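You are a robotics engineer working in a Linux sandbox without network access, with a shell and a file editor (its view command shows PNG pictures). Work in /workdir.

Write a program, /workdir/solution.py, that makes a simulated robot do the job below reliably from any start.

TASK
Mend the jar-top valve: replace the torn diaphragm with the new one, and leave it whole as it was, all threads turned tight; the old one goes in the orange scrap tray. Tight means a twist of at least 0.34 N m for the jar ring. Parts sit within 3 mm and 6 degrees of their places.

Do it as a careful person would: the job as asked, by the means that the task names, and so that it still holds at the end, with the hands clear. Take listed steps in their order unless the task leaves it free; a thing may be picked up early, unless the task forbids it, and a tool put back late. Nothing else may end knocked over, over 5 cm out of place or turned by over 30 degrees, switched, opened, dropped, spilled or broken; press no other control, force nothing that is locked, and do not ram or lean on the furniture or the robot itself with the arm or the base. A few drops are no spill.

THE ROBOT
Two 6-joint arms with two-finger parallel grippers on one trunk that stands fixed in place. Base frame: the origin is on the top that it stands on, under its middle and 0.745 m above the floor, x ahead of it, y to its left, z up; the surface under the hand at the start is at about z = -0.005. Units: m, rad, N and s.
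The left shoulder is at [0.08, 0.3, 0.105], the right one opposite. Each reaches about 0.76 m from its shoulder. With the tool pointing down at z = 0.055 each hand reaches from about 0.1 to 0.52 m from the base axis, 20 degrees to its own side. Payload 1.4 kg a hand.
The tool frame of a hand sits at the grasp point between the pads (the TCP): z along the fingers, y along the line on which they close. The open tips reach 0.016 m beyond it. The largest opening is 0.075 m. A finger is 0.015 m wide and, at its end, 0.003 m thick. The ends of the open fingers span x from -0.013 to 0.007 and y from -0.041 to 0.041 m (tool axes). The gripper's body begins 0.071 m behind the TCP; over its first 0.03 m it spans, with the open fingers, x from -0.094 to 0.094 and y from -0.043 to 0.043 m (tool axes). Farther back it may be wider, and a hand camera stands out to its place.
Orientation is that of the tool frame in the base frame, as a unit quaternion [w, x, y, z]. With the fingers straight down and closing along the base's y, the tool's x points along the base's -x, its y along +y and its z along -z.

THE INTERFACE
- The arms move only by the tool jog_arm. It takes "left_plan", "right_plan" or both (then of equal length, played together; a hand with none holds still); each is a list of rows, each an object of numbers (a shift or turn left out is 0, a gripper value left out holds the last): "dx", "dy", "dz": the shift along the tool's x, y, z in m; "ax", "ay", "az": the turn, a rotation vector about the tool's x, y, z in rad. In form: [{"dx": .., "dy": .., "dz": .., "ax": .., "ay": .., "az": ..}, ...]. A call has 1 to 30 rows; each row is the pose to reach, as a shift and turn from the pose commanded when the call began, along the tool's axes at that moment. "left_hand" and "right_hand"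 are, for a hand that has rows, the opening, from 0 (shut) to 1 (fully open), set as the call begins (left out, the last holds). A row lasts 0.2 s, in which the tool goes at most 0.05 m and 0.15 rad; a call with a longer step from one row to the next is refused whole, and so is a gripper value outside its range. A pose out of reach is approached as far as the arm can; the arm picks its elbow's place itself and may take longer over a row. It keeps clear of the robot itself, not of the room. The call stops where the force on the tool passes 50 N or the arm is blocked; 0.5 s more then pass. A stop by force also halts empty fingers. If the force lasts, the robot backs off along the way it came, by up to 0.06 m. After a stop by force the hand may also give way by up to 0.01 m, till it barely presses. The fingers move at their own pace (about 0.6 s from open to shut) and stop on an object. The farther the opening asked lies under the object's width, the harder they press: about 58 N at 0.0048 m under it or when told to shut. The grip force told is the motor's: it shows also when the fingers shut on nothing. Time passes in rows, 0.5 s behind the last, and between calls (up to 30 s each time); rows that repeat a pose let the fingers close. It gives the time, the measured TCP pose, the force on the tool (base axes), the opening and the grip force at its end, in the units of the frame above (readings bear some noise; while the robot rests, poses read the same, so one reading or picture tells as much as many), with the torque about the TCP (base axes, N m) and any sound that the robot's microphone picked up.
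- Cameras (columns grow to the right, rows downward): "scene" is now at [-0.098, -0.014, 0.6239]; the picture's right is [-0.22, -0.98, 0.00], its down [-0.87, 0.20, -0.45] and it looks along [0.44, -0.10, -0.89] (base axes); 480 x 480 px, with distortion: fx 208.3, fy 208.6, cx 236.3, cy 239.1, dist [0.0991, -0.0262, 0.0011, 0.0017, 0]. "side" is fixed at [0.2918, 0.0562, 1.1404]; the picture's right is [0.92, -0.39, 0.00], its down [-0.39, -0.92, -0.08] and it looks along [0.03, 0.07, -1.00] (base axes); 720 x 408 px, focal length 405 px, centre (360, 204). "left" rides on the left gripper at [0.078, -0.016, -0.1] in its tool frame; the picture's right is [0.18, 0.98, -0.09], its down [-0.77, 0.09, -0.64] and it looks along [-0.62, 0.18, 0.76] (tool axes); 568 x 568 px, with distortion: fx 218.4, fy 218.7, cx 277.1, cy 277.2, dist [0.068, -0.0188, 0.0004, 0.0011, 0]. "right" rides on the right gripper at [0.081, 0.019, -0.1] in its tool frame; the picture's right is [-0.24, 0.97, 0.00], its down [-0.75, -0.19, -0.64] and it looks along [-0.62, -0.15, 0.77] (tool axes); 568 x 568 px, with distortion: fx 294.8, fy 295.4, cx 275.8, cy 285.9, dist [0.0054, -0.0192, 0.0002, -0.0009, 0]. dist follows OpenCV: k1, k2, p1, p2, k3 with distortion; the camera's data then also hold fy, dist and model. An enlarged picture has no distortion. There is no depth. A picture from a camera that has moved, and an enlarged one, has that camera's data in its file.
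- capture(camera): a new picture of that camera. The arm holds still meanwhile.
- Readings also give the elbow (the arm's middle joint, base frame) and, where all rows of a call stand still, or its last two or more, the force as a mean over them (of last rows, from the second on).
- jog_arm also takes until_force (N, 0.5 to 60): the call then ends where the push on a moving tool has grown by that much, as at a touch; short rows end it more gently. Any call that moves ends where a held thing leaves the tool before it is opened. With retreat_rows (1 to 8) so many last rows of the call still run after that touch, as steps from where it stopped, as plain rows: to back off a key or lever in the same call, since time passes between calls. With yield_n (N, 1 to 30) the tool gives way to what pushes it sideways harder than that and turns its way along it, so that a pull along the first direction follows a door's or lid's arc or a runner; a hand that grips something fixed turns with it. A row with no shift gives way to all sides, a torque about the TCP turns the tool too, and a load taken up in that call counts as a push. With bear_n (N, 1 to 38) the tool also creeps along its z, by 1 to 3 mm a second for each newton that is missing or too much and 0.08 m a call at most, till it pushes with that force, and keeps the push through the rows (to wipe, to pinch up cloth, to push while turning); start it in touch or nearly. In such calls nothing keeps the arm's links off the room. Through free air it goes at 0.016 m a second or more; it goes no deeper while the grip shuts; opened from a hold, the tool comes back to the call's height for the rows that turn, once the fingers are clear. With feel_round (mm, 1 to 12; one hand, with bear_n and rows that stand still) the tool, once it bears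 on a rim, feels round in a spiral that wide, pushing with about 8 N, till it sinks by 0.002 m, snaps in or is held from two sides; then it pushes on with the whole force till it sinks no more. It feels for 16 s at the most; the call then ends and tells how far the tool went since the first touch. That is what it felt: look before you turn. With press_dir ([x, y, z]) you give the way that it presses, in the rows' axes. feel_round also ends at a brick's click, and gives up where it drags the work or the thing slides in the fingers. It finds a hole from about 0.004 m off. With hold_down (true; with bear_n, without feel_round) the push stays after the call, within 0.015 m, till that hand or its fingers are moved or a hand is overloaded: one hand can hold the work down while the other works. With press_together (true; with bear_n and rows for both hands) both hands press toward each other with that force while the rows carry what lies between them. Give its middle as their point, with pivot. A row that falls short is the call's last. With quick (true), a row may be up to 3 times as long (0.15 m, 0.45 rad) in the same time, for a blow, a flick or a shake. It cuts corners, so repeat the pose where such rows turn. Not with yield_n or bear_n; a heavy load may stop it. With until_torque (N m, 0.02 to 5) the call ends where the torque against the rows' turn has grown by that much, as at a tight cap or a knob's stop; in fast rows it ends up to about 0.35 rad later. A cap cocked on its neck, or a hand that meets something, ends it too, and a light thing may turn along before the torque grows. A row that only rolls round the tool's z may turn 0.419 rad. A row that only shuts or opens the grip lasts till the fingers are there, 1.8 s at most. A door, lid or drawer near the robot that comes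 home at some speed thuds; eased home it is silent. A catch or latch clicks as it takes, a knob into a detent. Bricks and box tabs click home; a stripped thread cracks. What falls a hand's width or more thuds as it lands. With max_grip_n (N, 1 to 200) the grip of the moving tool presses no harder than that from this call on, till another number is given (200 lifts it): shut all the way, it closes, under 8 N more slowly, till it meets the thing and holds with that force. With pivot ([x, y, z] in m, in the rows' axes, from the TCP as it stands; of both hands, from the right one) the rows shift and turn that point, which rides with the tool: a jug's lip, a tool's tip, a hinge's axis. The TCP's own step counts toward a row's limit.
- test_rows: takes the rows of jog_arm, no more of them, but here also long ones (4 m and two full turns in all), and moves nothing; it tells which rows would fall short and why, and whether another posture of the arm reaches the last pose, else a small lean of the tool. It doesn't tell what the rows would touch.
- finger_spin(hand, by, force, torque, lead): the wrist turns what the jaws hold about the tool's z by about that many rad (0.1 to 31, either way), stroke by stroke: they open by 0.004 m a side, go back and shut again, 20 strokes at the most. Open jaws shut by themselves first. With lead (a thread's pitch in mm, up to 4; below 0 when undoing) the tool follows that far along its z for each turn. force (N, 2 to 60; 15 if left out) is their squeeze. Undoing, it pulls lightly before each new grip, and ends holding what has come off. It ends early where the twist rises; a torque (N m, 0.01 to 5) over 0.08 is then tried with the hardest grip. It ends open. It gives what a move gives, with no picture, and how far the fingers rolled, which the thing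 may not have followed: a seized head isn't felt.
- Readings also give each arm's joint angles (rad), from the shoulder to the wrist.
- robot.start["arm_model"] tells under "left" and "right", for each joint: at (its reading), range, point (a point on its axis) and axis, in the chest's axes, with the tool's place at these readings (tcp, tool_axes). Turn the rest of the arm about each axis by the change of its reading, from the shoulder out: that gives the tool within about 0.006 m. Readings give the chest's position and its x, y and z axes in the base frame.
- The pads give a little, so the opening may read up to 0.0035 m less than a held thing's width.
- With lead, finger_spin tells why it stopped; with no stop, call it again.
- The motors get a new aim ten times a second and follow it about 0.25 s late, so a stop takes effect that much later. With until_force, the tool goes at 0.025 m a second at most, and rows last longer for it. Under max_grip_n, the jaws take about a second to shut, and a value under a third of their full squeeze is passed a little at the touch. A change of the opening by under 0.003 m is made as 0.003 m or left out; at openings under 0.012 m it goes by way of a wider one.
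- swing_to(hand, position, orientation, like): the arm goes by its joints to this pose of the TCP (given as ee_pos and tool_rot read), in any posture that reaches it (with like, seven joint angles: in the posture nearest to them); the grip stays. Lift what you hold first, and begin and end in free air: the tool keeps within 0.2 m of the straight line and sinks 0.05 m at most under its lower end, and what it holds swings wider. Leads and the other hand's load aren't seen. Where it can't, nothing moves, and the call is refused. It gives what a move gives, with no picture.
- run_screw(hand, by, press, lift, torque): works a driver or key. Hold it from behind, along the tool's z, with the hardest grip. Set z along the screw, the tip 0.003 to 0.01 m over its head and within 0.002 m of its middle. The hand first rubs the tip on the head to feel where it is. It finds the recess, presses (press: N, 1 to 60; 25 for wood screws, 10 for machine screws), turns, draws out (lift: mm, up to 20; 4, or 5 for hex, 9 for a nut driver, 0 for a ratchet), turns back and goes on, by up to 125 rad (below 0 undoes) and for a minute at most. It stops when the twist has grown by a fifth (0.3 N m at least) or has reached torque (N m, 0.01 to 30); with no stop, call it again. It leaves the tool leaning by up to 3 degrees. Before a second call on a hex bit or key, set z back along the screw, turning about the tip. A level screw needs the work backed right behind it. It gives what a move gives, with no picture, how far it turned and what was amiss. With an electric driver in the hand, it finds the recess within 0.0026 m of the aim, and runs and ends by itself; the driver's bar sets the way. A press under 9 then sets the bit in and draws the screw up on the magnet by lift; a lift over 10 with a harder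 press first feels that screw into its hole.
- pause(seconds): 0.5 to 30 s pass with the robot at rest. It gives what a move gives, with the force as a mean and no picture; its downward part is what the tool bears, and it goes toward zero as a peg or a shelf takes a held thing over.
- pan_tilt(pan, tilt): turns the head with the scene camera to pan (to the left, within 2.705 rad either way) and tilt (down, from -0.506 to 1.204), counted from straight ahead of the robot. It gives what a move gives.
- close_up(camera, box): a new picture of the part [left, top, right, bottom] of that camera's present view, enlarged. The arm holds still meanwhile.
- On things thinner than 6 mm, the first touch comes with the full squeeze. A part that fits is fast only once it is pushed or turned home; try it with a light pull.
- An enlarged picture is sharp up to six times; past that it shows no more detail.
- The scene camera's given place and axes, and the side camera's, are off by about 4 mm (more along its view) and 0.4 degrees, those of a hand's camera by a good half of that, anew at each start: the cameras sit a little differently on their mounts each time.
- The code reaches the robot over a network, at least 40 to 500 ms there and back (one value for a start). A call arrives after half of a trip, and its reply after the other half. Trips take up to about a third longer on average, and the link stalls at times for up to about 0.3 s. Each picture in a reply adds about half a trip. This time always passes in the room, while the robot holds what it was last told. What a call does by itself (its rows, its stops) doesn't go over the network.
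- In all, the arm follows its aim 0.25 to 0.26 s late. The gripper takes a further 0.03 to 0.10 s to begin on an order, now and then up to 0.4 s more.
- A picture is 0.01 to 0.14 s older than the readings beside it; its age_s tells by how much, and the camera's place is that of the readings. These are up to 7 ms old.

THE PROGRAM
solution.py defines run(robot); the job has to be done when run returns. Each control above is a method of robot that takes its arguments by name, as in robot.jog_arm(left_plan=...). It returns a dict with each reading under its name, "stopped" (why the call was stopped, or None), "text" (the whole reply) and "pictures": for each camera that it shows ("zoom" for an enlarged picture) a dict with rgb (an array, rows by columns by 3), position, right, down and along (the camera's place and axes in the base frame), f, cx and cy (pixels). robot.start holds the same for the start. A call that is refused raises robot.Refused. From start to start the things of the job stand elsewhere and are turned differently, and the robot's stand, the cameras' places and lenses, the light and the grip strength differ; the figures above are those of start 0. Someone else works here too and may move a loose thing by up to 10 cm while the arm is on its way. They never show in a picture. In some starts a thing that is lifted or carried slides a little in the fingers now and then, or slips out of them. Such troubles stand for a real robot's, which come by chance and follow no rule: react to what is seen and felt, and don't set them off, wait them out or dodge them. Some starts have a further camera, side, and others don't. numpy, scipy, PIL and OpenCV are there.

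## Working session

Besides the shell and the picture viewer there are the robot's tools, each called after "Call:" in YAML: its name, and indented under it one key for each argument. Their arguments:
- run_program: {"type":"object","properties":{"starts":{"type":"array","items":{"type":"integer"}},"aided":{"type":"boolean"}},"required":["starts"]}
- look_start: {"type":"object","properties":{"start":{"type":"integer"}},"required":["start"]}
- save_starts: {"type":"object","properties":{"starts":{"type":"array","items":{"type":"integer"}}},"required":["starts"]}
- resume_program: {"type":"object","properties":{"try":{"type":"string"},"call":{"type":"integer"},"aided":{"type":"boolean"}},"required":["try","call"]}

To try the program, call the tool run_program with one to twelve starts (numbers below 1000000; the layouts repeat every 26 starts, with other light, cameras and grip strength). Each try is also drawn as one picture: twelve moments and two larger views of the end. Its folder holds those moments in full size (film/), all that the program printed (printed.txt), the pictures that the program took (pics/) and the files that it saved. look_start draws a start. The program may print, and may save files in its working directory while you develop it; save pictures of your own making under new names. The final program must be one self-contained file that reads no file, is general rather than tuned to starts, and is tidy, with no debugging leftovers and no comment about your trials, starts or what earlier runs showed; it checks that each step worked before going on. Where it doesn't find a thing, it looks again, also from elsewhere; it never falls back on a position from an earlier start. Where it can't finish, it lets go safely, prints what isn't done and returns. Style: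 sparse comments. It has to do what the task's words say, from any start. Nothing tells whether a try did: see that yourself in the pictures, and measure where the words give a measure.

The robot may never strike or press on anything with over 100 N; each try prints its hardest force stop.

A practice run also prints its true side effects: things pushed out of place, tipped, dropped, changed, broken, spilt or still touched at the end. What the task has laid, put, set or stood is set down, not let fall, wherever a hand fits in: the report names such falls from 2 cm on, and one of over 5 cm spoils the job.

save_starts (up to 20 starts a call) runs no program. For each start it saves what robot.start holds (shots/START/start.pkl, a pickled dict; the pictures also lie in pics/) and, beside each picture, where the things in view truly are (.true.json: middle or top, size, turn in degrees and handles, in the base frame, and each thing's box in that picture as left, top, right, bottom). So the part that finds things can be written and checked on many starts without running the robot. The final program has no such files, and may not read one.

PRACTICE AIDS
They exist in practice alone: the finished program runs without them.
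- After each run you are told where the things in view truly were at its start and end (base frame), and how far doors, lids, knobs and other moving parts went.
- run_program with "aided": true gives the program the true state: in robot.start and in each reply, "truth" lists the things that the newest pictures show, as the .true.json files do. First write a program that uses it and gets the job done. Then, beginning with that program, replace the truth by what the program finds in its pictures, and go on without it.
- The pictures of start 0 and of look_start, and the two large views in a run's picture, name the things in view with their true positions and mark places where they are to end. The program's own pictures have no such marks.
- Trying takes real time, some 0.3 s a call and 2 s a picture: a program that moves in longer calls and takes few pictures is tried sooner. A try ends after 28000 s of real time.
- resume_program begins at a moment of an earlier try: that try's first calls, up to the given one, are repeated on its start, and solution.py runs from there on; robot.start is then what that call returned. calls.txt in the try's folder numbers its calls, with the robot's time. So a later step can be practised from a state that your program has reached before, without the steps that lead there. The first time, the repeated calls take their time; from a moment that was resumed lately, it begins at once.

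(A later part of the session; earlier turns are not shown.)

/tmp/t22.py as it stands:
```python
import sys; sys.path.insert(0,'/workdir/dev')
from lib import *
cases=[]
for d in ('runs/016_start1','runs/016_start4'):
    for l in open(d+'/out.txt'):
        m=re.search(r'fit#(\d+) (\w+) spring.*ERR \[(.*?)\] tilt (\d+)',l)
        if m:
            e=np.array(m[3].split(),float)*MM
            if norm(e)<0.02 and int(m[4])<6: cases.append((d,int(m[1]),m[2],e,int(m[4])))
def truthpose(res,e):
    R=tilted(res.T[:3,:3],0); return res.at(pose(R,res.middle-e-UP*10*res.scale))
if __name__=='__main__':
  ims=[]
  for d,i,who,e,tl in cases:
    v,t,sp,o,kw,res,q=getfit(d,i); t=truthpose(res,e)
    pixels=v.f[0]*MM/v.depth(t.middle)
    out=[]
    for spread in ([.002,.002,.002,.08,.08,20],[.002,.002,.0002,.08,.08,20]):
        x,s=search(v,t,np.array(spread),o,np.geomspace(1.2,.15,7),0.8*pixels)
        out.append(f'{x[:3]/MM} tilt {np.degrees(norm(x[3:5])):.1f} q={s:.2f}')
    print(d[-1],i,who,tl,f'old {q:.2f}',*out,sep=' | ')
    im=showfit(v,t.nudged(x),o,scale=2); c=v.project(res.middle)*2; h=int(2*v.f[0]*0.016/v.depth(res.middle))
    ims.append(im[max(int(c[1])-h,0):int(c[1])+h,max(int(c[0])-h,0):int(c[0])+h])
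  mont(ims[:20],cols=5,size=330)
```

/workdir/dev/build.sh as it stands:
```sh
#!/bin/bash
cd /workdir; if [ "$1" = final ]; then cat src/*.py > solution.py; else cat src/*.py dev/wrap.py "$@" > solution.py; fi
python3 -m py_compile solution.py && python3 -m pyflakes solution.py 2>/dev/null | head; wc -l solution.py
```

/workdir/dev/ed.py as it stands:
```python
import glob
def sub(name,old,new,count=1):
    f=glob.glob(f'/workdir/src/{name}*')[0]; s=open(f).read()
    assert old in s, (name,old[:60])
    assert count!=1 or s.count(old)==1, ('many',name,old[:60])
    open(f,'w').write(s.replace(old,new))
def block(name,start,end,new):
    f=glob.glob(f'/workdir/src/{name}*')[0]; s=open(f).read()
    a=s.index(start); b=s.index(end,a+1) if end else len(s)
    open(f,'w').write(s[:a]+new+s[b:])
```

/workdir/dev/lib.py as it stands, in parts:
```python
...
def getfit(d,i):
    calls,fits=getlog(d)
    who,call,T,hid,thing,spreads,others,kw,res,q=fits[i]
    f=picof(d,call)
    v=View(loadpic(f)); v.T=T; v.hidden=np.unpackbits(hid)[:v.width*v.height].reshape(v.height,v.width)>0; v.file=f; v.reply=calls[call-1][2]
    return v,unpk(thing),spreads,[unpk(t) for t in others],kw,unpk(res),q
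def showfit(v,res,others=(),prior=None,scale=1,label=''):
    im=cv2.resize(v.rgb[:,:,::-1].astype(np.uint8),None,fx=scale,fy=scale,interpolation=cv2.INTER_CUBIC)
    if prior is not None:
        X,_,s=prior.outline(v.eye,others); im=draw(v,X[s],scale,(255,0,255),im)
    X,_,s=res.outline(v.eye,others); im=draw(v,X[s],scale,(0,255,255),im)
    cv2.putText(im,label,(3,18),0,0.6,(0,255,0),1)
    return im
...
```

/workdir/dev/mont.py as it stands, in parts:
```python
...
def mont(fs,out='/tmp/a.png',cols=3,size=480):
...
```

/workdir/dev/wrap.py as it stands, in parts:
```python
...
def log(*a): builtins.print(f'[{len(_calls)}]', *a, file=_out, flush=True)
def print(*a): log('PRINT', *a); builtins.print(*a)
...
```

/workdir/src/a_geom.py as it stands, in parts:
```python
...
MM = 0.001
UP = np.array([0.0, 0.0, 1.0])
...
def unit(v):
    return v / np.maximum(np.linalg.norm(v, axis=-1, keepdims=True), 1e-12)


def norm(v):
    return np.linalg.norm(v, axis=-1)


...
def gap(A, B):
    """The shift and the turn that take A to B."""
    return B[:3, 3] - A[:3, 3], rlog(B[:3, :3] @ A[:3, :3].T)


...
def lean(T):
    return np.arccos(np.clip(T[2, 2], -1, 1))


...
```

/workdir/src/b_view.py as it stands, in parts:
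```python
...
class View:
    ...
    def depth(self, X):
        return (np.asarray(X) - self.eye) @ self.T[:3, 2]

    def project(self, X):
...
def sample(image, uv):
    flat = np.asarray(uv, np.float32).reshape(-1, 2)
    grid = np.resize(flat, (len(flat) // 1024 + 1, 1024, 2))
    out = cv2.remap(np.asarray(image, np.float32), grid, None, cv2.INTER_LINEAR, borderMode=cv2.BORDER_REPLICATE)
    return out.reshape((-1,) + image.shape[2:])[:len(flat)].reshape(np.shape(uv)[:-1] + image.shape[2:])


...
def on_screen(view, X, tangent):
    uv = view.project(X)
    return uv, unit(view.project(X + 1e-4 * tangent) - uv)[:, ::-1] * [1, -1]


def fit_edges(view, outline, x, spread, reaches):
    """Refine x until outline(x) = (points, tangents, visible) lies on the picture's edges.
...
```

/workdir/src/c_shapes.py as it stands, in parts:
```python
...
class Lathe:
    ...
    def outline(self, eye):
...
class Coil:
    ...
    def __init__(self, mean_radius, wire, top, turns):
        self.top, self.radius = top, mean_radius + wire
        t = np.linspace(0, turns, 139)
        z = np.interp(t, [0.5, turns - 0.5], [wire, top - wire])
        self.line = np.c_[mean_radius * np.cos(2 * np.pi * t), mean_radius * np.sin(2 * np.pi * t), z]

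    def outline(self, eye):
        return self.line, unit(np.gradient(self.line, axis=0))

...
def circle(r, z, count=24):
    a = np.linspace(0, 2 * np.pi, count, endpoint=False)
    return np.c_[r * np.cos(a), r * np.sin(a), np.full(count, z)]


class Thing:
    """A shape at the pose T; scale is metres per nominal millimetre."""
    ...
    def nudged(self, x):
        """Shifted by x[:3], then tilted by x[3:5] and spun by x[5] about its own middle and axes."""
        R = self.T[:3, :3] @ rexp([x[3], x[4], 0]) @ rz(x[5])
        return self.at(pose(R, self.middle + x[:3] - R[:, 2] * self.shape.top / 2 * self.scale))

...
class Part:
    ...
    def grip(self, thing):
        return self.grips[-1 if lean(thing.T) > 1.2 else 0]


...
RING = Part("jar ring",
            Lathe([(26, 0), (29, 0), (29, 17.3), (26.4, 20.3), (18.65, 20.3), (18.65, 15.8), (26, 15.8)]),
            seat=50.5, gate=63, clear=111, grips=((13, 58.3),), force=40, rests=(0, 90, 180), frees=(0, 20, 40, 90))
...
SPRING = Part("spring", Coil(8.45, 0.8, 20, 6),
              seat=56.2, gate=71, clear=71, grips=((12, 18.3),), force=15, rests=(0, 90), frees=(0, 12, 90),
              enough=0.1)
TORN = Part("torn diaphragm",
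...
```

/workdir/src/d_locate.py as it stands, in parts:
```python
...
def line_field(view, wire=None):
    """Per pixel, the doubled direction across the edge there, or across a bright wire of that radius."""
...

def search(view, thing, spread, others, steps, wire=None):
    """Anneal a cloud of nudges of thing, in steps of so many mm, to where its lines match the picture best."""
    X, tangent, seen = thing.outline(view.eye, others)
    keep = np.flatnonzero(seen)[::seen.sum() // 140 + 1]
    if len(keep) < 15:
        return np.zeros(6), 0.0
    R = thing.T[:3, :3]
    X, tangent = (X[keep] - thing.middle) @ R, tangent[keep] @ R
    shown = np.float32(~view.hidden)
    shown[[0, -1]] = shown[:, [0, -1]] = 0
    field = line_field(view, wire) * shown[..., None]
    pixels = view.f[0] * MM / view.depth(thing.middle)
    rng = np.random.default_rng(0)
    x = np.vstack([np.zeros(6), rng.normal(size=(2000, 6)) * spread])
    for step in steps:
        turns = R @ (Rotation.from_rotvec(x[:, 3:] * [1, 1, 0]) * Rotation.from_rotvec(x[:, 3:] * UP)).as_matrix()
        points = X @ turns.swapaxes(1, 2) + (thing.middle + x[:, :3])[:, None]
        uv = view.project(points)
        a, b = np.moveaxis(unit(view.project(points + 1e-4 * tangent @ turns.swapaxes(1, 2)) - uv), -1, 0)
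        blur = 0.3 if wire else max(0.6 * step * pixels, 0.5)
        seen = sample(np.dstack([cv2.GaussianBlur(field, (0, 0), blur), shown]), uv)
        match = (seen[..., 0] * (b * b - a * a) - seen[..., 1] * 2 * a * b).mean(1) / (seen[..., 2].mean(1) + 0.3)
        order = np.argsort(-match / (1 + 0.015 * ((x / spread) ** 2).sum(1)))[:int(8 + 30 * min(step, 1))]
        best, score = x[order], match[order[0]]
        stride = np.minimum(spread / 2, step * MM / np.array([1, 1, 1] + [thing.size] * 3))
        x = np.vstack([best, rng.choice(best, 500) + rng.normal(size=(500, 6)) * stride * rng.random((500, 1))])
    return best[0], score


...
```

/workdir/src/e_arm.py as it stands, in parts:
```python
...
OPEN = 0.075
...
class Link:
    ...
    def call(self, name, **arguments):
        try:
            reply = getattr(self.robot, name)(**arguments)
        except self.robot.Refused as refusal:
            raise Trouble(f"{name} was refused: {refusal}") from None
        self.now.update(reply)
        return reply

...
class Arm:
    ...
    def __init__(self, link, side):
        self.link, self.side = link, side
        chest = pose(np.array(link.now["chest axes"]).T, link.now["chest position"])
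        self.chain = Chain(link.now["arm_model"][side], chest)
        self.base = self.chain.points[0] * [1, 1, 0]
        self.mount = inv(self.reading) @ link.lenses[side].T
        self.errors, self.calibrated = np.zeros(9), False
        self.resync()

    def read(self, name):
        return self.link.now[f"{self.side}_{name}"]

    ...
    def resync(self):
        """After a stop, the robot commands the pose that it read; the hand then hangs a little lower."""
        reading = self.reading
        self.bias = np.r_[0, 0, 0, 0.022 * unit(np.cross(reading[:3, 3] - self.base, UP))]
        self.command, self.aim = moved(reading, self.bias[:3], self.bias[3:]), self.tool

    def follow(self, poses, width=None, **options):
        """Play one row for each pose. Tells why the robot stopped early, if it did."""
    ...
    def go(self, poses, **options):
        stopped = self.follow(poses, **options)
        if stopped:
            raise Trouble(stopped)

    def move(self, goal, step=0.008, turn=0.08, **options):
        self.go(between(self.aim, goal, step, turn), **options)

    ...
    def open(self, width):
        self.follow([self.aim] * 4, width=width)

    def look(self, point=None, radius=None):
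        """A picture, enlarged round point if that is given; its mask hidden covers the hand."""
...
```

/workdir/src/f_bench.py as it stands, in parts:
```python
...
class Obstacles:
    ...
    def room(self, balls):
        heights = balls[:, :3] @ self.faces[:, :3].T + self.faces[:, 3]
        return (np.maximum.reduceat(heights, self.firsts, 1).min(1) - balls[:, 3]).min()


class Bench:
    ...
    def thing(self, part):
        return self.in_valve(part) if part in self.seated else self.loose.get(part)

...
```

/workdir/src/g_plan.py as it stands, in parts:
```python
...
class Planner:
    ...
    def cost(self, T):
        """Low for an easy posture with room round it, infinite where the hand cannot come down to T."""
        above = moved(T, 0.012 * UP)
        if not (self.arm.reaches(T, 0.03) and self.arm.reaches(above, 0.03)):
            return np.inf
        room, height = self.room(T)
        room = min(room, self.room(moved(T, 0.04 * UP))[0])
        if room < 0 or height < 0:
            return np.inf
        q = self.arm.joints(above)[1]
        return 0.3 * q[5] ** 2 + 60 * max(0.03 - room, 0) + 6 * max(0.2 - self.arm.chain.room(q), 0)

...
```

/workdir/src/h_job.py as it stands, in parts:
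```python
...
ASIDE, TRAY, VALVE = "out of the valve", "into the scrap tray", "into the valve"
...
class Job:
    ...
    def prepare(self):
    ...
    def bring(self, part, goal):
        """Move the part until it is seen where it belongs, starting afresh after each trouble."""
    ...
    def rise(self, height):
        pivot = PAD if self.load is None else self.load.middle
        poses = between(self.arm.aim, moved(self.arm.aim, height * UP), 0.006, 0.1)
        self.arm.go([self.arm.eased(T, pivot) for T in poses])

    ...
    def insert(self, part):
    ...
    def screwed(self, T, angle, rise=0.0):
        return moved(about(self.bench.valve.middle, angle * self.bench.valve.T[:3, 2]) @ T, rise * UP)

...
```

```bash
cd /workdir && cat > /tmp/t23.py <<'E'
import sys; sys.path.insert(0,'/tmp')
from t22 import *
from scipy.special import softmax
def agreement(field, uv, normal):
    seen = sample(field, uv); a, b = np.moveaxis(normal, -1, 0)
    return seen[..., 0] * (a * a - b * b) + seen[..., 1] * 2 * a * b
def search2(view, thing, spread, steps, WR=1.0, WE=1.0, NEG=1.0, seed=0):
    X, tangent, seen = thing.outline(view.eye)
    R = thing.T[:3, :3]
    X, tangent = (X - thing.middle) @ R, tangent @ R
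    shown = np.float32(~view.hidden); shown[[0, -1]] = shown[:, [0, -1]] = 0
    pixels = view.f[0] * thing.scale / view.depth(thing.middle)
    edges, wires = line_field(view) * shown[..., None], line_field(view, .8*pixels) * shown[..., None]
    rng = np.random.default_rng(seed)
    x = np.vstack([np.zeros(6), rng.normal(size=(2000, 6)) * spread])
    out = circle(1,0,40)[:,:2]
    for step in steps:
        turns = R @ (Rotation.from_rotvec(x[:, 3:] * [1, 1, 0]) * Rotation.from_rotvec(x[:, 3:] * UP)).as_matrix()
        points = X @ turns.swapaxes(1, 2) + (thing.middle + x[:, :3])[:, None]
        uv = view.project(points)
        n = unit(view.project(points + 1e-4 * tangent @ turns.swapaxes(1, 2)) - uv)[..., ::-1] * [1, -1]
        ridge = agreement(wires, uv, n).mean(1)
        f = cv2.GaussianBlur(edges, (0, 0), max(0.5 * step * pixels, 0.12*pixels, 0.5))
        rim = np.take_along_axis(uv, (np.float32(out) @ np.float32(uv).swapaxes(1,2)).argmax(2)[..., None], 1)
        e = agreement(f, rim + out * pixels * np.array([0.3, 0.75, 1.4, 2.0, 2.6, 3.2])[:, None, None, None], out)
        env = e[:2].mean((0,2)) - NEG*np.maximum(e[2:],0).mean((0,2))
        match = WR*ridge + WE*env
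        order = np.argsort(-match / (1 + 0.015 * ((x / spread) ** 2).sum(1)))[:int(8 + 30 * min(step, 1))]
        best, score = x[order], (ridge[order[0]],env[order[0]])
        stride = np.minimum(spread / 2, step * MM / np.array([1, 1, 1] + [thing.size] * 2+[thing.size/10]))
        x = np.vstack([best, rng.choice(best, 500) + rng.normal(size=(500, 6)) * stride * rng.random((500, 1))])
    return best[0], score
if __name__=='__main__':
  ims=[]
  for d,i,who,e,tl in cases:
    v,t,sp,o,kw,res,q=getfit(d,i); t=truthpose(res,e)
    out=[]
    for kw,sz in ((dict(WR=0),.002),(dict(WR=1),.0002),(dict(WR=1,seed=1),.002),(dict(WR=1),.002)):
        x,s=search2(v,t,np.array([.002,.002,sz,.08,.08,20]),np.geomspace(1.2,.15,7),**kw)
        out.append('%5.1f %5.1f %5.1f t%4.1f q %.2f %.2f'%(*x[:3]/MM,np.degrees(norm(x[3:5])),*s))
    print(d[-1],i,who[4:9].ljust(5),tl,*out,sep=' | ')
    im=showfit(v,t.nudged(x),o,scale=2); c=v.project(res.middle)*2; h=int(2*v.f[0]*0.016/v.depth(res.middle))
    ims.append(im[max(int(c[1])-h,0):int(c[1])+h,max(int(c[0])-h,0):int(c[0])+h])
  mont(ims[:20],cols=5,size=330)
E
time python3 /tmp/t23.py
```

```text
1 | 23 | load  | 0 |   0.6  -1.1  -2.0 t 3.2 q -0.11 0.47 |  -0.4  -0.5   0.1 t 1.3 q 0.15 0.43 |  -0.4  -0.5   0.2 t 1.5 q 0.15 0.42 |  -0.3  -0.4   0.2 t 2.8 q 0.18 0.39
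1 | 24 | load  | 1 |   1.6   2.8  -4.3 t 5.6 q -0.17 0.48 |   0.0   0.4   0.1 t 2.4 q 0.12 0.39 |  -0.3  -0.1   1.0 t 2.1 q 0.13 0.36 |  -0.0   0.5  -0.0 t 2.1 q 0.11 0.40
1 | 25 | loose | 0 |   0.6   0.6  -1.5 t 3.1 q 0.19 0.62 |   0.3   0.2  -0.0 t 0.9 q 0.41 0.55 |   0.2   0.2  -0.4 t 0.4 q 0.39 0.55 |  -0.2  -0.2   0.7 t 1.2 q 0.39 0.59
1 | 48 | loose | 0 |   0.7  -0.5   0.8 t 2.5 q 0.26 0.64 |   1.1  -0.2   0.0 t 0.6 q 0.37 0.64 |   1.6   0.2  -1.1 t 0.2 q 0.35 0.65 |   0.5  -0.4   1.1 t 0.3 q 0.36 0.61
1 | 49 | loose | 0 |  -0.4  -0.7   1.4 t 0.5 q 0.16 0.62 |   0.6  -0.0   0.0 t 0.6 q 0.21 0.57 |  -0.2  -0.4   1.3 t 1.1 q 0.23 0.58 |  -0.2  -0.5   1.4 t 1.2 q 0.24 0.59
1 | 50 | load  | 1 |   1.4   0.7  -1.2 t 3.9 q -0.07 0.45 |   0.7   0.7  -0.1 t 3.5 q 0.12 0.41 |   1.7  -0.1  -0.9 t 6.8 q 0.10 0.45 |   1.7   1.2  -1.5 t 2.6 q 0.09 0.44
1 | 52 | load  | 3 |  -1.9  -0.8  -0.9 t 2.7 q -0.08 0.45 |  -0.8  -0.8  -0.1 t 4.5 q 0.15 0.36 |  -1.2   1.0   0.1 t 4.6 q 0.12 0.36 |  -2.4   0.1  -1.5 t 7.0 q 0.13 0.37
1 | 54 | load  | 3 |  -1.2   0.1   0.2 t 5.4 q -0.10 0.44 |  -1.2   1.5   0.1 t 4.7 q 0.15 0.38 |  -1.7   0.9  -0.7 t 5.9 q 0.14 0.37 |  -0.9   1.5   1.1 t 4.6 q 0.17 0.35
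1 | 62 | load  | 3 |  -1.1  -0.2   0.5 t 3.3 q 0.07 0.36 |  -1.8  -1.6   0.0 t 2.7 q 0.25 0.29 |  -1.2  -1.4   0.5 t 2.5 q 0.28 0.25 |  -1.8  -1.6   0.0 t 3.1 q 0.25 0.29
1 | 64 | load  | 4 |  -1.6  -2.4  -0.9 t 2.3 q 0.03 0.38 |  -1.5  -2.0   0.1 t 3.0 q 0.24 0.29 |  -0.6  -1.3   0.1 t 2.8 q 0.20 0.34 |  -1.1  -1.9   0.5 t 2.8 q 0.27 0.26
1 | 66 | load  | 4 |  -2.6  -2.9  -2.7 t 2.2 q -0.01 0.39 |  -0.1  -0.1   0.0 t 0.1 q 0.22 0.31 |  -0.0   0.3   0.3 t 2.3 q 0.17 0.36 |  -0.4  -0.4  -0.2 t 1.4 q 0.19 0.32
1 | 68 | seate | 0 |   0.2   0.5   0.9 t 1.0 q 0.40 0.60 |  -0.7  -0.2   0.2 t 1.8 q 0.44 0.58 |   0.2   0.4   1.0 t 1.2 q 0.42 0.61 |  -0.0   0.2   0.8 t 0.8 q 0.44 0.58
4 | 23 | load  | 1 |   0.5   0.4  -0.2 t 1.3 q -0.13 0.37 |  -0.0  -0.1  -0.2 t 0.6 q 0.15 0.33 |  -1.0   0.4   1.1 t 3.1 q 0.15 0.35 |   0.4  -0.0  -1.4 t 1.6 q 0.11 0.37
4 | 24 | load  | 2 |   4.8   1.9   1.3 t 4.4 q 0.10 0.36 |   5.6   1.7  -0.1 t 1.0 q 0.17 0.32 |   3.7   1.1   2.6 t 2.5 q 0.18 0.30 |   3.7   1.1   2.5 t 2.2 q 0.18 0.30
4 | 25 | loose | 0 |   3.9   0.2   1.1 t 1.7 q 0.12 0.62 |   4.7   0.5   0.1 t 1.8 q 0.30 0.62 |   3.3  -0.2   2.8 t 1.7 q 0.32 0.60 |   3.8   0.1   1.6 t 2.1 q 0.32 0.60
4 | 74 | loose | 0 |   3.2  -1.3   1.3 t 1.6 q 0.21 0.67 |   3.9  -0.9  -0.0 t 3.6 q 0.33 0.64 |   3.2  -1.2   1.8 t 2.4 q 0.32 0.66 |   2.9  -1.3   2.3 t 2.0 q 0.33 0.65
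4 | 75 | loose | 0 |   3.6  -1.7   0.6 t 3.7 q -0.03 0.61 |   3.9  -1.5   0.1 t 2.6 q 0.22 0.58 |   3.0  -2.2   1.6 t 2.6 q 0.26 0.56 |   3.2  -2.0   1.1 t 2.5 q 0.25 0.57
4 | 76 | load  | 0 |   3.9  -1.6  -0.3 t 6.2 q -0.02 0.38 |   4.0  -2.1   0.1 t 0.4 q 0.16 0.36 |   3.2  -2.1   1.4 t 2.0 q 0.14 0.35 |   3.2  -2.2   1.0 t 1.9 q 0.17 0.34
4 | 78 | load  | 1 |   0.8  -0.5   1.4 t 2.4 q -0.04 0.40 |   1.1  -0.7  -0.0 t 0.7 q 0.14 0.37 |   1.4  -0.7  -0.3 t 0.7 q 0.13 0.38 |   2.2  -1.0  -1.3 t 0.6 q 0.12 0.38
4 | 80 | load  | 0 |   1.6  -0.9  -2.4 t 1.5 q 0.03 0.40 |  -0.2  -0.3   0.1 t 1.6 q 0.13 0.32 |  -0.3  -0.3   0.3 t 2.2 q 0.13 0.32 |   1.6  -0.3  -1.5 t 0.7 q 0.16 0.32
4 | 82 | load  | 2 |   0.2  -0.7  -0.9 t 4.0 q -0.09 0.38 |   0.1   0.1   0.1 t 3.2 q 0.12 0.35 |  -1.2  -0.1   1.2 t 3.6 q 0.14 0.34 |   0.2   0.1  -0.0 t 2.2 q 0.13 0.34
4 | 84 | load  | 2 |   0.7  -0.3  -0.4 t 3.8 q -0.07 0.38 |   0.2  -0.3   0.1 t 3.0 q 0.13 0.36 |   0.0  -0.3   0.4 t 2.6 q 0.13 0.36 |   0.2  -0.3   0.2 t 3.9 q 0.14 0.37
4 | 86 | load  | 2 |   0.7   0.2  -0.5 t 2.7 q -0.19 0.44 |   0.4   0.1   0.0 t 4.3 q 0.16 0.35 |  -0.9   0.4   2.1 t 5.3 q 0.17 0.39 |  -0.4   0.4   1.7 t 7.0 q 0.18 0.39
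4 | 88 | seate | 0 |  -0.3  -0.4   1.0 t 4.2 q 0.18 0.68 |   0.3  -0.4  -0.1 t 3.8 q 0.21 0.64 |  -0.0  -0.3   0.5 t 3.2 q 0.22 0.64 |  -0.5  -0.2   1.3 t 2.9 q 0.19 0.67
real	0m19.308s
user	0m18.410s
sys	0m1.797s
```

```bash
cd /workdir && python3 - <<'E'
import sys,pickle; sys.path.insert(0,'dev')
from ed import *
c,_=pickle.load(open('runs/016_start4/log.pkl','rb'))
for i in (243,316): print([l for l in c[i-1][2]['text'].split('\n') if 'reach' in l])
block('d','def search(',None,'''def agreement(field, uv, normal):
    seen, (a, b) = sample(field, uv), np.moveaxis(normal, -1, 0)
    return seen[..., 0] * (a * a - b * b) + seen[..., 1] * 2 * a * b


def envelope_match(edges, uv, wire):
    """For each set of points on a wire: how well edges run round the whole of it, and none farther out."""
    outward = np.float32(circle(1, 0, 40)[:, :2])
    rim = np.take_along_axis(uv, (outward @ np.float32(uv).swapaxes(1, 2)).argmax(2)[..., None], 1)
    bands = agreement(edges, rim + outward * wire * np.reshape([0.4, 0.95, 1.75, 2.5, 3.25, 4], (-1, 1, 1, 1)), outward)
    return bands[:2].mean((0, 2)) - np.maximum(bands[2:], 0).mean((0, 2))


def search(view, thing, spread, others, steps):
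    """Anneal a cloud of nudges of thing, in steps of so many mm, to where its lines match the picture best."""
    X, tangent, seen = thing.outline(view.eye, others)
    keep = np.flatnonzero(seen)[::seen.sum() // 140 + 1]
    if len(keep) < 15:
        return np.zeros(6), 0.0
    R, coil = thing.T[:3, :3], isinstance(thing.shape, Coil)
    X, tangent = (X[keep] - thing.middle) @ R, tangent[keep] @ R
    shown = np.float32(~view.hidden)
    shown[[0, -1]] = shown[:, [0, -1]] = 0
    pixels = view.f[0] * thing.scale / view.depth(thing.middle)
    sharp = line_field(view) * shown[..., None]
    wires = line_field(view, thing.shape.wire * pixels) * shown[..., None] if coil else None
    levers = np.array([1, 1, 1, thing.size, thing.size, thing.size / (10 if coil else 1)])
    rng = np.random.default_rng(0)
    x = np.vstack([np.zeros(6), rng.normal(size=(2000, 6)) * spread])
    for step in steps:
        turns = R @ (Rotation.from_rotvec(x[:, 3:] * [1, 1, 0]) * Rotation.from_rotvec(x[:, 3:] * UP)).as_matrix()
        points = X @ turns.swapaxes(1, 2) + (thing.middle + x[:, :3])[:, None]
        uv, normal = on_screen(view, points, tangent @ turns.swapaxes(1, 2))
        edges = cv2.GaussianBlur(sharp, (0, 0), max(0.6 * step * pixels, 0.12 * pixels, 0.5))
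        match = agreement(wires if coil else edges, uv, normal).mean(1)
        if coil:
            match += envelope_match(edges, uv, thing.shape.wire * pixels)
        match /= sample(shown, uv).mean(1) + 0.3
        order = np.argsort(-match / (1 + 0.015 * ((x / spread) ** 2).sum(1)))[:int(8 + 30 * min(step, 1))]
        best, score = x[order], match[order[0]]
        stride = np.minimum(spread / 2, step * MM / levers)
        x = np.vstack([best, rng.choice(best, 500) + rng.normal(size=(500, 6)) * stride * rng.random((500, 1))])
    return best[0], score


def locate(view, thing, sideways, upward, tilt, others=(), spin=1e-4):
    """The thing where the picture shows it, within about these spreads of its pose, and how well it fits."""
    spread = np.array([sideways, sideways, upward, tilt, tilt, spin])
    if view.depth(thing.middle) < 0.03:
        return thing, 0.0
    pixels = view.f[0] * MM / view.depth(thing.middle)
    doubt = max(sideways, upward, tilt * thing.size) / MM
    x = np.zeros(6)
    if isinstance(thing.shape, Coil):
        x, found = search(view, thing, np.r_[spread[:5], 20], others, np.geomspace(max(doubt / 3, 1.2), 0.15, 9))
        return thing.nudged(x), found
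    if doubt * pixels > 4:
        x, _ = search(view, thing, spread, others, np.geomspace(max(doubt / 3, 1), 2 / pixels, 5))
    x, found = fit_edges(view, lambda x, check: thing.nudged(x).outline(view.eye, others if check else None),
                         x, spread, (10, 6, 4, 3) if pixels > 2.5 else (6, 4, 2))
    return thing.nudged(x), found


''')
sub('b','''unit(view.project(X + 1e-4 * tangent) - uv)[:, ::-1] * [1, -1]''','''unit(view.project(X + 1e-4 * tangent) - uv)[..., ::-1] * [1, -1]''')
sub('c','''self.top, self.radius = top, mean_radius + wire''','''self.top, self.radius, self.wire = top, mean_radius + wire, wire''')
sub('g','''        return 0.3 * q[5] ** 2 + 60 * max(0.03 - room, 0) + 6 * max(0.2 - self.arm.chain.room(q), 0)''',
'''        strains = [0.03 - room, 0.2 - self.arm.chain.room(q), norm((T[:3, 3] - self.arm.base)[:2]) - 0.42]
        return 0.3 * q[5] ** 2 + np.maximum(strains, 0) @ [60, 6, 40]''')
E
cat > /tmp/t24.py <<'E'
import sys; sys.path.insert(0,'/tmp')
from t22 import *
rng=np.random.default_rng(1)
for d,i,who,e,tl in cases:
    v,t,sp,o,kw,res,q=getfit(d,i); t=truthpose(res,e)
    out=[]
    for s in (0.001,0.002,0.008):
        if s>0.005 and who=='see_load': continue
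        r,q=locate(v,t.nudged(np.r_[rng.normal(size=2)*s*.7,0,0,0,0]),s,min(s,.001),0.06,o)
        out.append('%5.1f %5.1f %5.1f t%4.1f q %.2f'%(*(r.middle-t.middle)/MM,np.degrees(lean(r.T)),q))
    print(d[-1],i,who[4:9].ljust(5),tl,*out,sep=' | ')
for i in (46,56,58,60):
    v,t,sp,o,kw,res,q=getfit('runs/016_start1',i)
    for sp in (sp,(.002,.002,.15)):
        r,q=locate(v,t,*sp,o); print(i,sp,(r.middle-t.middle)/MM,np.degrees(lean(r.T)),q)
# false positives: spring model on other things
for i in (31,36,45,69,84,83):
    v,t,sp,o,kw,res,q=getfit('runs/016_start1',i)
    s=Thing(SPRING.shape,t.T,t.scale); print('false',i,locate(v,s,.008,.001,.06)[1])
E
python3 /tmp/t24.py
```

```text
['right hand out of reach, approached as far as the arm can: row 1 (row 1: joint 4 at its end (1 is at the shoulder); short by 0.007 m and 0.0 rad)']
['right hand out of reach, approached as far as the arm can: row 15 (row 15: joint 4 at its end (1 is at the shoulder); short by 0.006 m and 0.035 rad)']
1 | 23 | load  | 0 |  -0.5  -0.5   0.1 t 2.9 q 0.50 |  -0.9  -0.4   0.5 t 2.9 q 0.52
1 | 24 | load  | 1 |   0.8   0.4  -0.6 t 4.2 q 0.43 |  -0.3   0.6  -0.2 t 1.1 q 0.43
1 | 25 | loose | 0 |   0.4   0.2  -0.2 t 0.3 q 0.75 |   0.3   0.1  -0.0 t 0.5 q 0.75 |   0.5   0.4  -0.6 t 0.3 q 0.74
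1 | 48 | loose | 0 |   0.8  -0.3   0.5 t 0.1 q 0.78 |   0.8  -0.3   0.6 t 0.6 q 0.78 |   1.1  -0.1  -0.3 t 0.9 q 0.76
1 | 49 | loose | 0 |   0.1  -0.4   0.8 t 1.2 q 0.64 |   0.2  -0.3   0.6 t 1.3 q 0.64 |  -0.1  -0.5   1.3 t 0.8 q 0.58
1 | 50 | load  | 1 |   0.9   0.6  -0.0 t 1.4 q 0.43 |   1.3   0.8  -0.9 t 1.2 q 0.44
1 | 52 | load  | 3 |  -0.1  -0.0   0.7 t 3.6 q 0.40 |  -1.4   0.8   0.0 t 4.6 q 0.43
1 | 54 | load  | 3 |  -0.6   1.9   1.6 t 4.8 q 0.47 |  -2.1   0.8  -0.7 t 5.8 q 0.47
1 | 62 | load  | 3 |  -0.7  -0.8   1.0 t 2.3 q 0.48 |  -1.4  -1.2   0.4 t 3.5 q 0.50
1 | 64 | load  | 4 |   0.0  -1.2   1.5 t 0.6 q 0.48 |  -0.6  -1.7   0.9 t 2.0 q 0.49
1 | 66 | load  | 4 |   0.3   0.0   0.1 t 4.1 q 0.57 |   0.3  -0.0   0.0 t 4.2 q 0.58
1 | 68 | seate | 0 |  -0.2   0.1   0.7 t 1.9 q 0.85 |  -0.4   0.0   0.5 t 1.6 q 0.84 |  -0.6  -0.2   0.3 t 1.4 q 0.81
4 | 23 | load  | 1 |  -0.7  -0.2  -0.0 t 2.0 q 0.45 |  -0.8   0.2   0.2 t 0.4 q 0.44
4 | 24 | load  | 2 |   1.1   0.6   1.5 t 3.4 q 0.28 |   4.8   1.4   0.9 t 1.5 q 0.45
4 | 25 | loose | 0 |   3.9   0.2   1.3 t 1.7 q 0.69 |   4.3   0.3   0.8 t 1.8 q 0.72 |   4.7   0.5   0.0 t 1.6 q 0.70
4 | 74 | loose | 0 |   3.1  -1.2   1.3 t 0.9 q 0.74 |   3.5  -1.2   0.8 t 1.4 q 0.74 |   3.9  -1.0   0.1 t 3.1 q 0.75
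4 | 75 | loose | 0 |   2.9  -2.0   1.5 t 2.9 q 0.62 |   3.6  -1.8   0.6 t 2.4 q 0.63 |   3.6  -1.8   0.7 t 2.5 q 0.63
4 | 76 | load  | 0 |   0.8  -1.2   0.8 t 4.0 q 0.27 |   3.1  -2.3   1.1 t 2.1 q 0.49
4 | 78 | load  | 1 |  -0.7  -0.9   1.4 t 1.0 q 0.45 |   0.1  -0.7   0.4 t 1.5 q 0.44
4 | 80 | load  | 0 |   0.8   0.0  -0.3 t 0.5 q 0.40 |  -0.3  -0.6   0.1 t 0.9 q 0.42
4 | 82 | load  | 2 |   0.2  -0.7  -0.6 t 2.1 q 0.42 |   0.6   0.3  -0.1 t 2.0 q 0.42
4 | 84 | load  | 2 |  -0.4  -0.2   0.8 t 2.1 q 0.48 |  -0.1  -0.3   0.5 t 2.1 q 0.48
4 | 86 | load  | 2 |  -0.7   0.2   1.7 t 2.9 q 0.59 |  -0.2  -0.0   0.8 t 5.5 q 0.58
4 | 88 | seate | 0 |  -0.3  -0.4   0.9 t 3.3 q 0.69 |   0.2  -0.4   0.1 t 3.9 q 0.67 |   0.3  -0.5  -0.1 t 4.1 q 0.68
46 (0.008, 0.002, 0.06) [-0.52 -9.17 -2.21] 1.9291910076383545 0.09111700860423828
46 (0.002, 0.002, 0.15) [-1.27  0.31 -2.19] 24.594667128316413 0.10012576077668814
56 (0.001, 0.001, 0.04) [-0.79 -0.42  0.69] 5.31301004889865 0.3800867136549196
56 (0.002, 0.002, 0.15) [-2.03 -3.31 -0.92] 21.860936933322705 0.5097999033810191
58 (0.001, 0.001, 0.04) [-0.42 -0.57  1.53] 6.472988491933793 0.42684581776724
58 (0.002, 0.002, 0.15) [-0.48 -1.05  1.44] 12.869697360762926 0.47789479314547145
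60 (0.001, 0.001, 0.04) [-2.31 -1.13  0.85] 2.629190025171912 0.4123144391064078
60 (0.002, 0.002, 0.15) [-2.62 -1.5   0.59] 9.985947345344222 0.5088142969410931
false 31 0.2959225836182861
false 36 0.21382738438032284
false 45 0.23320497846078994
false 69 0.24242101679736855
false 84 0.22373990902894558
false 83 0.21291223629083578
```

```bash
cd /workdir && python3 - <<'E'
import sys,pickle; sys.path.insert(0,'dev')
from ed import *
sub('c','enough=0.1)','enough=0.33)')
sub('e','''                self.resync()
                return reply["stopped"] or f"the {self.side} arm fell short"
''','''                self.resync()
            if reply["stopped"] or norm(gap(self.aim, some[-1])[0]) > 0.02:
                return reply["stopped"] or f"the {self.side} arm fell short"
''')
E
cat > dev/x_torque.py <<'E'
class Done(Exception): pass
def _unscrew(self):
    arm, bench = self.arm, self.bench
    start = arm.aim
    def yaw():
        arm.look(); return [t['yaw'] for t in self.link.now['truth'] if 'jar ring' in t['name'] or 'bonnet' in t['name']]
    arm.grip(200)
    arm.go([self.screwed(start, a, 0) for a in np.linspace(0, 0.3, 10)])
    for i in range(28):
        a = 0.3 - (0.06 * min(i, 4) + 0.02 * max(i - 4, 0))
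        arm.follow([self.screwed(start, a, 0)] * 3)
        m = [self.link.call('pause', seconds=0.5)['left_moment'][2] for _ in range(2)]
        log('EXP', round(a, 2), arm.read('grasp_force'), yaw(), m, 'lag', round(np.degrees(gap(arm.aim, arm.tool)[1][2]), 2), 'read', round(np.degrees(gap(start, arm.tool)[1][2]), 2))
    log(self.link.call('pause', seconds=2)['text'])
    arm.move(arm.tool); arm.open(OPEN); self.rise(0.05); log('EXP', yaw())
    raise Done
Job.unscrew = _unscrew
def _run(robot):
    job = Job(robot); job.prepare()
    try: job.bring(RING, ASIDE)
    except Done: pass
E
dev/build.sh dev/x_torque.py
```

```text
1625 solution.py
```

Call:
run_program:
  starts: [4,0]
  aided: true

```text
start 4: the program ran to its end; ended at 202 s after 148 calls; force stops 0; side effects: none; picture: runs/017_start4/film.png
truly, at the start (base frame, m): new diaphragm middle [0.328, -0.27, 0.006], turned 157.0 degrees; valve bonnet middle [0.316, 0.158, 0.081], turned -91.0 degrees; jar ring middle [0.316, 0.158, 0.058], turned -91.0 degrees; orange scrap tray top [0.209, -0.01, -0.002], turned 159.0 degrees; leaflet middle [0.577, 0.285, 0.133], turned -111.0 degrees; scrap tray middle [0.209, -0.01, 0.009], turned 159.0 degrees
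truly, at the end (base frame, m): new diaphragm middle [0.328, -0.27, 0.006], turned 157.0 degrees; valve bonnet middle [0.316, 0.158, 0.081], turned -91.0 degrees; jar ring middle [0.316, 0.158, 0.058], turned -91.0 degrees; orange scrap tray top [0.209, -0.01, -0.002], turned 159.0 degrees; scrap tray middle [0.209, -0.01, 0.009], turned 159.0 degrees; leaflet middle [0.577, 0.285, 0.133], turned -111.0 degrees

start 0: the program ran to its end; ended at 150 s after 147 calls; force stops 0; side effects: none; picture: runs/017_start0/film.png
truly, at the start (base frame, m): new diaphragm middle [0.082, -0.137, 0.006], turned 171.0 degrees; valve bonnet middle [0.353, 0.129, 0.074], turned -102.0 degrees; jar ring middle [0.353, 0.129, 0.053], turned -16.0 degrees; orange scrap tray top [0.302, -0.168, -0.001], turned -107.0 degrees; scrap tray middle [0.302, -0.168, 0.01], turned -107.0 degrees; leaflet middle [0.644, 0.199, 0.128], turned -119.0 degrees
truly, at the end (base frame, m): new diaphragm middle [0.082, -0.137, 0.006], turned 171.0 degrees; valve bonnet middle [0.353, 0.129, 0.074], turned -102.0 degrees; jar ring middle [0.353, 0.129, 0.053], turned -39.0 degrees; orange scrap tray top [0.302, -0.168, -0.001], turned -107.0 degrees; scrap tray middle [0.302, -0.168, 0.01], turned -107.0 degrees; leaflet middle [0.644, 0.199, 0.128], turned -119.0 degrees
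```

```bash
cd /workdir && grep "EXP\|!!" runs/017_start4/out.txt | cut -c1-150; grep -A22 "^\[.*\] time_s\|paused\|pause" runs/017_start4/out.txt | head -30 | cut -c1-200; grep "EXP\|!!" runs/017_start0/out.txt | cut -c1-150 | sed -n '1~3p'
```

```text
[35] EXP 0.3 55.2 [-91.0, -76.0] [-0.31, -0.29] lag -2.15 read 15.03
[39] EXP 0.24 54.6 [-91.0, -76.0] [-0.07, -0.07] lag 0.59 read 14.34
[43] EXP 0.18 54.3 [-91.0, -78.0] [0.19, 0.17] lag 1.73 read 12.04
[47] EXP 0.12 54.6 [-91.0, -80.0] [0.23, 0.23] lag 2.04 read 8.92
[51] EXP 0.06 54.0 [-91.0, -83.0] [0.22, 0.21] lag 2.24 read 5.67
[55] EXP 0.04 54.1 [-91.0, -84.0] [0.35, 0.37] lag 2.58 read 4.87
[59] EXP 0.02 54.0 [-91.0, -85.0] [0.34, 0.26] lag 2.55 read 3.7
[63] EXP 0.0 53.9 [-91.0, -86.0] [0.26, 0.23] lag 2.17 read 2.17
[67] EXP -0.02 53.5 [-91.0, -86.0] [0.24, 0.22] lag 2.52 read 1.37
[71] EXP -0.04 53.4 [-91.0, -88.0] [0.4, 0.34] lag 2.38 read 0.08
[75] EXP -0.06 54.0 [-91.0, -88.0] [0.28, 0.3] lag 2.69 read -0.75
[79] EXP -0.08 53.3 [-91.0, -89.0] [0.31, 0.27] lag 2.64 read -1.94
[83] EXP -0.1 52.5 [-91.0, -91.0] [0.35, 0.32] lag 2.5 read -3.23
[87] EXP -0.12 53.4 [-91.0, -91.0] [0.45, 0.43] lag 3.04 read -3.83
[91] EXP -0.14 53.3 [-91.0, -91.0] [0.52, 0.48] lag 4.08 read -3.95
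[95] EXP -0.16 53.1 [-91.0, -91.0] [0.61, 0.61] lag 4.75 read -4.41
[99] EXP -0.18 53.2 [-91.0, -91.0] [0.77, 0.82] lag 5.65 read -4.66
[103] EXP -0.2 53.2 [-91.0, -91.0] [0.96, 0.86] lag 6.46 read -5.0
[107] EXP -0.22 52.9 [-91.0, -91.0] [1.15, 1.04] lag 7.24 read -5.37
[111] EXP -0.24 52.6 [-91.0, -91.0] [1.11, 1.09] lag 7.91 read -5.84
[115] EXP -0.26 52.8 [-91.0, -91.0] [1.24, 1.19] lag 8.44 read -6.46
[119] EXP -0.28 53.1 [-91.0, -91.0] [1.32, 1.31] lag 9.11 read -6.93
[123] EXP -0.3 53.5 [-91.0, -91.0] [1.46, 1.39] lag 9.56 read -7.63
[127] EXP -0.32 53.5 [-91.0, -91.0] [1.43, 1.45] lag 10.21 read -8.13
[131] EXP -0.34 53.6 [-91.0, -91.0] [1.43, 1.45] lag 9.43 read -10.05
[135] EXP -0.36 55.0 [-91.0, -91.0] [1.43, 1.43] lag 9.95 read -10.68
[139] EXP -0.38 55.0 [-91.0, -91.0] [1.23, 1.18] lag 8.1 read -13.68
[143] EXP -0.4 55.5 [-91.0, -91.0] [1.08, 1.07] lag 7.17 read -15.75
[148] EXP [-91.0, -91.0]
[144] time_s: 195.3
left_ee_pos: [0.313, 0.1653, 0.0694]
left_tool_rot: [-0.035, 0.353, 0.935, -0.019]
left_force: [1.7, 0.5, -0.2]
left_mean force: [1.02, 0.46, 0.13]
left_moment: [-0.01, -0.12, 1.08]
left_grip_width: 0.0612
left_grasp_force: 55.3
left_joint angles: [0.497, 0.297, 0.0, 1.716, 1.19, 1.524, -0.227]
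left_elbow: [0.1462, 0.254, 0.357]
right_ee_pos: [0.2373, -0.3746, 0.1548]
right_tool_rot: [0.003, 0.199, 0.98, -0.002]
right_force: [1.1, -0.3, 1.0]
right_mean force: [1.33, -0.05, 0.86]
right_moment: [-0.02, 0.03, -0.01]
right_grip_width: 0.0749
right_grasp_force: 0.0
right_joint angles: [-0.396, -0.136, 0.0, 1.833, 1.438, 1.574, 0.003]
right_elbow: [0.045, -0.2939, 0.3671]
chest position: [-0.0001, -0.0002, 0.105]
chest axes: [[1.0, 0.0, 0.0], [0.0, 1.0, 0.0], [0.0, 0.0, 1.0]]
head pan, tilt: [-0.002, 1.002]
[145] < follow l at [324.6 159.6  72.1] h -45 lean 1 err [ 0.4 -0.2  0. ] [-0.1 -0.2  0.5] F [ 1.5 -0.7  0.4] Mz 0.02 w 61.2 
[34] EXP 0.3 57.9 [-102.0, 0.0] [-0.06, -0.09] lag -0.4 read 16.79
[46] EXP 0.12 57.0 [-102.0, -9.0] [0.05, 0.05] lag 0.7 read 7.58
[58] EXP 0.02 57.5 [-102.0, -15.0] [0.07, 0.11] lag 0.56 read 1.7
[70] EXP -0.04 57.0 [-102.0, -18.0] [0.1, 0.07] lag 0.75 read -1.54
[82] EXP -0.1 57.6 [-102.0, -21.0] [0.03, 0.1] lag 0.87 read -4.86
[94] EXP -0.16 57.3 [-102.0, -25.0] [0.09, 0.08] lag 0.66 read -8.51
[106] EXP -0.22 58.0 [-102.0, -29.0] [0.1, 0.06] lag 0.59 read -12.01
[118] EXP -0.28 57.7 [-102.0, -32.0] [0.07, 0.12] lag 0.68 read -15.36
[130] EXP -0.34 57.3 [-102.0, -36.0] [0.14, 0.06] lag 0.64 read -18.84
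[142] EXP -0.4 57.5 [-102.0, -39.0] [0.08, 0.12] lag 0.52 read -22.4
```

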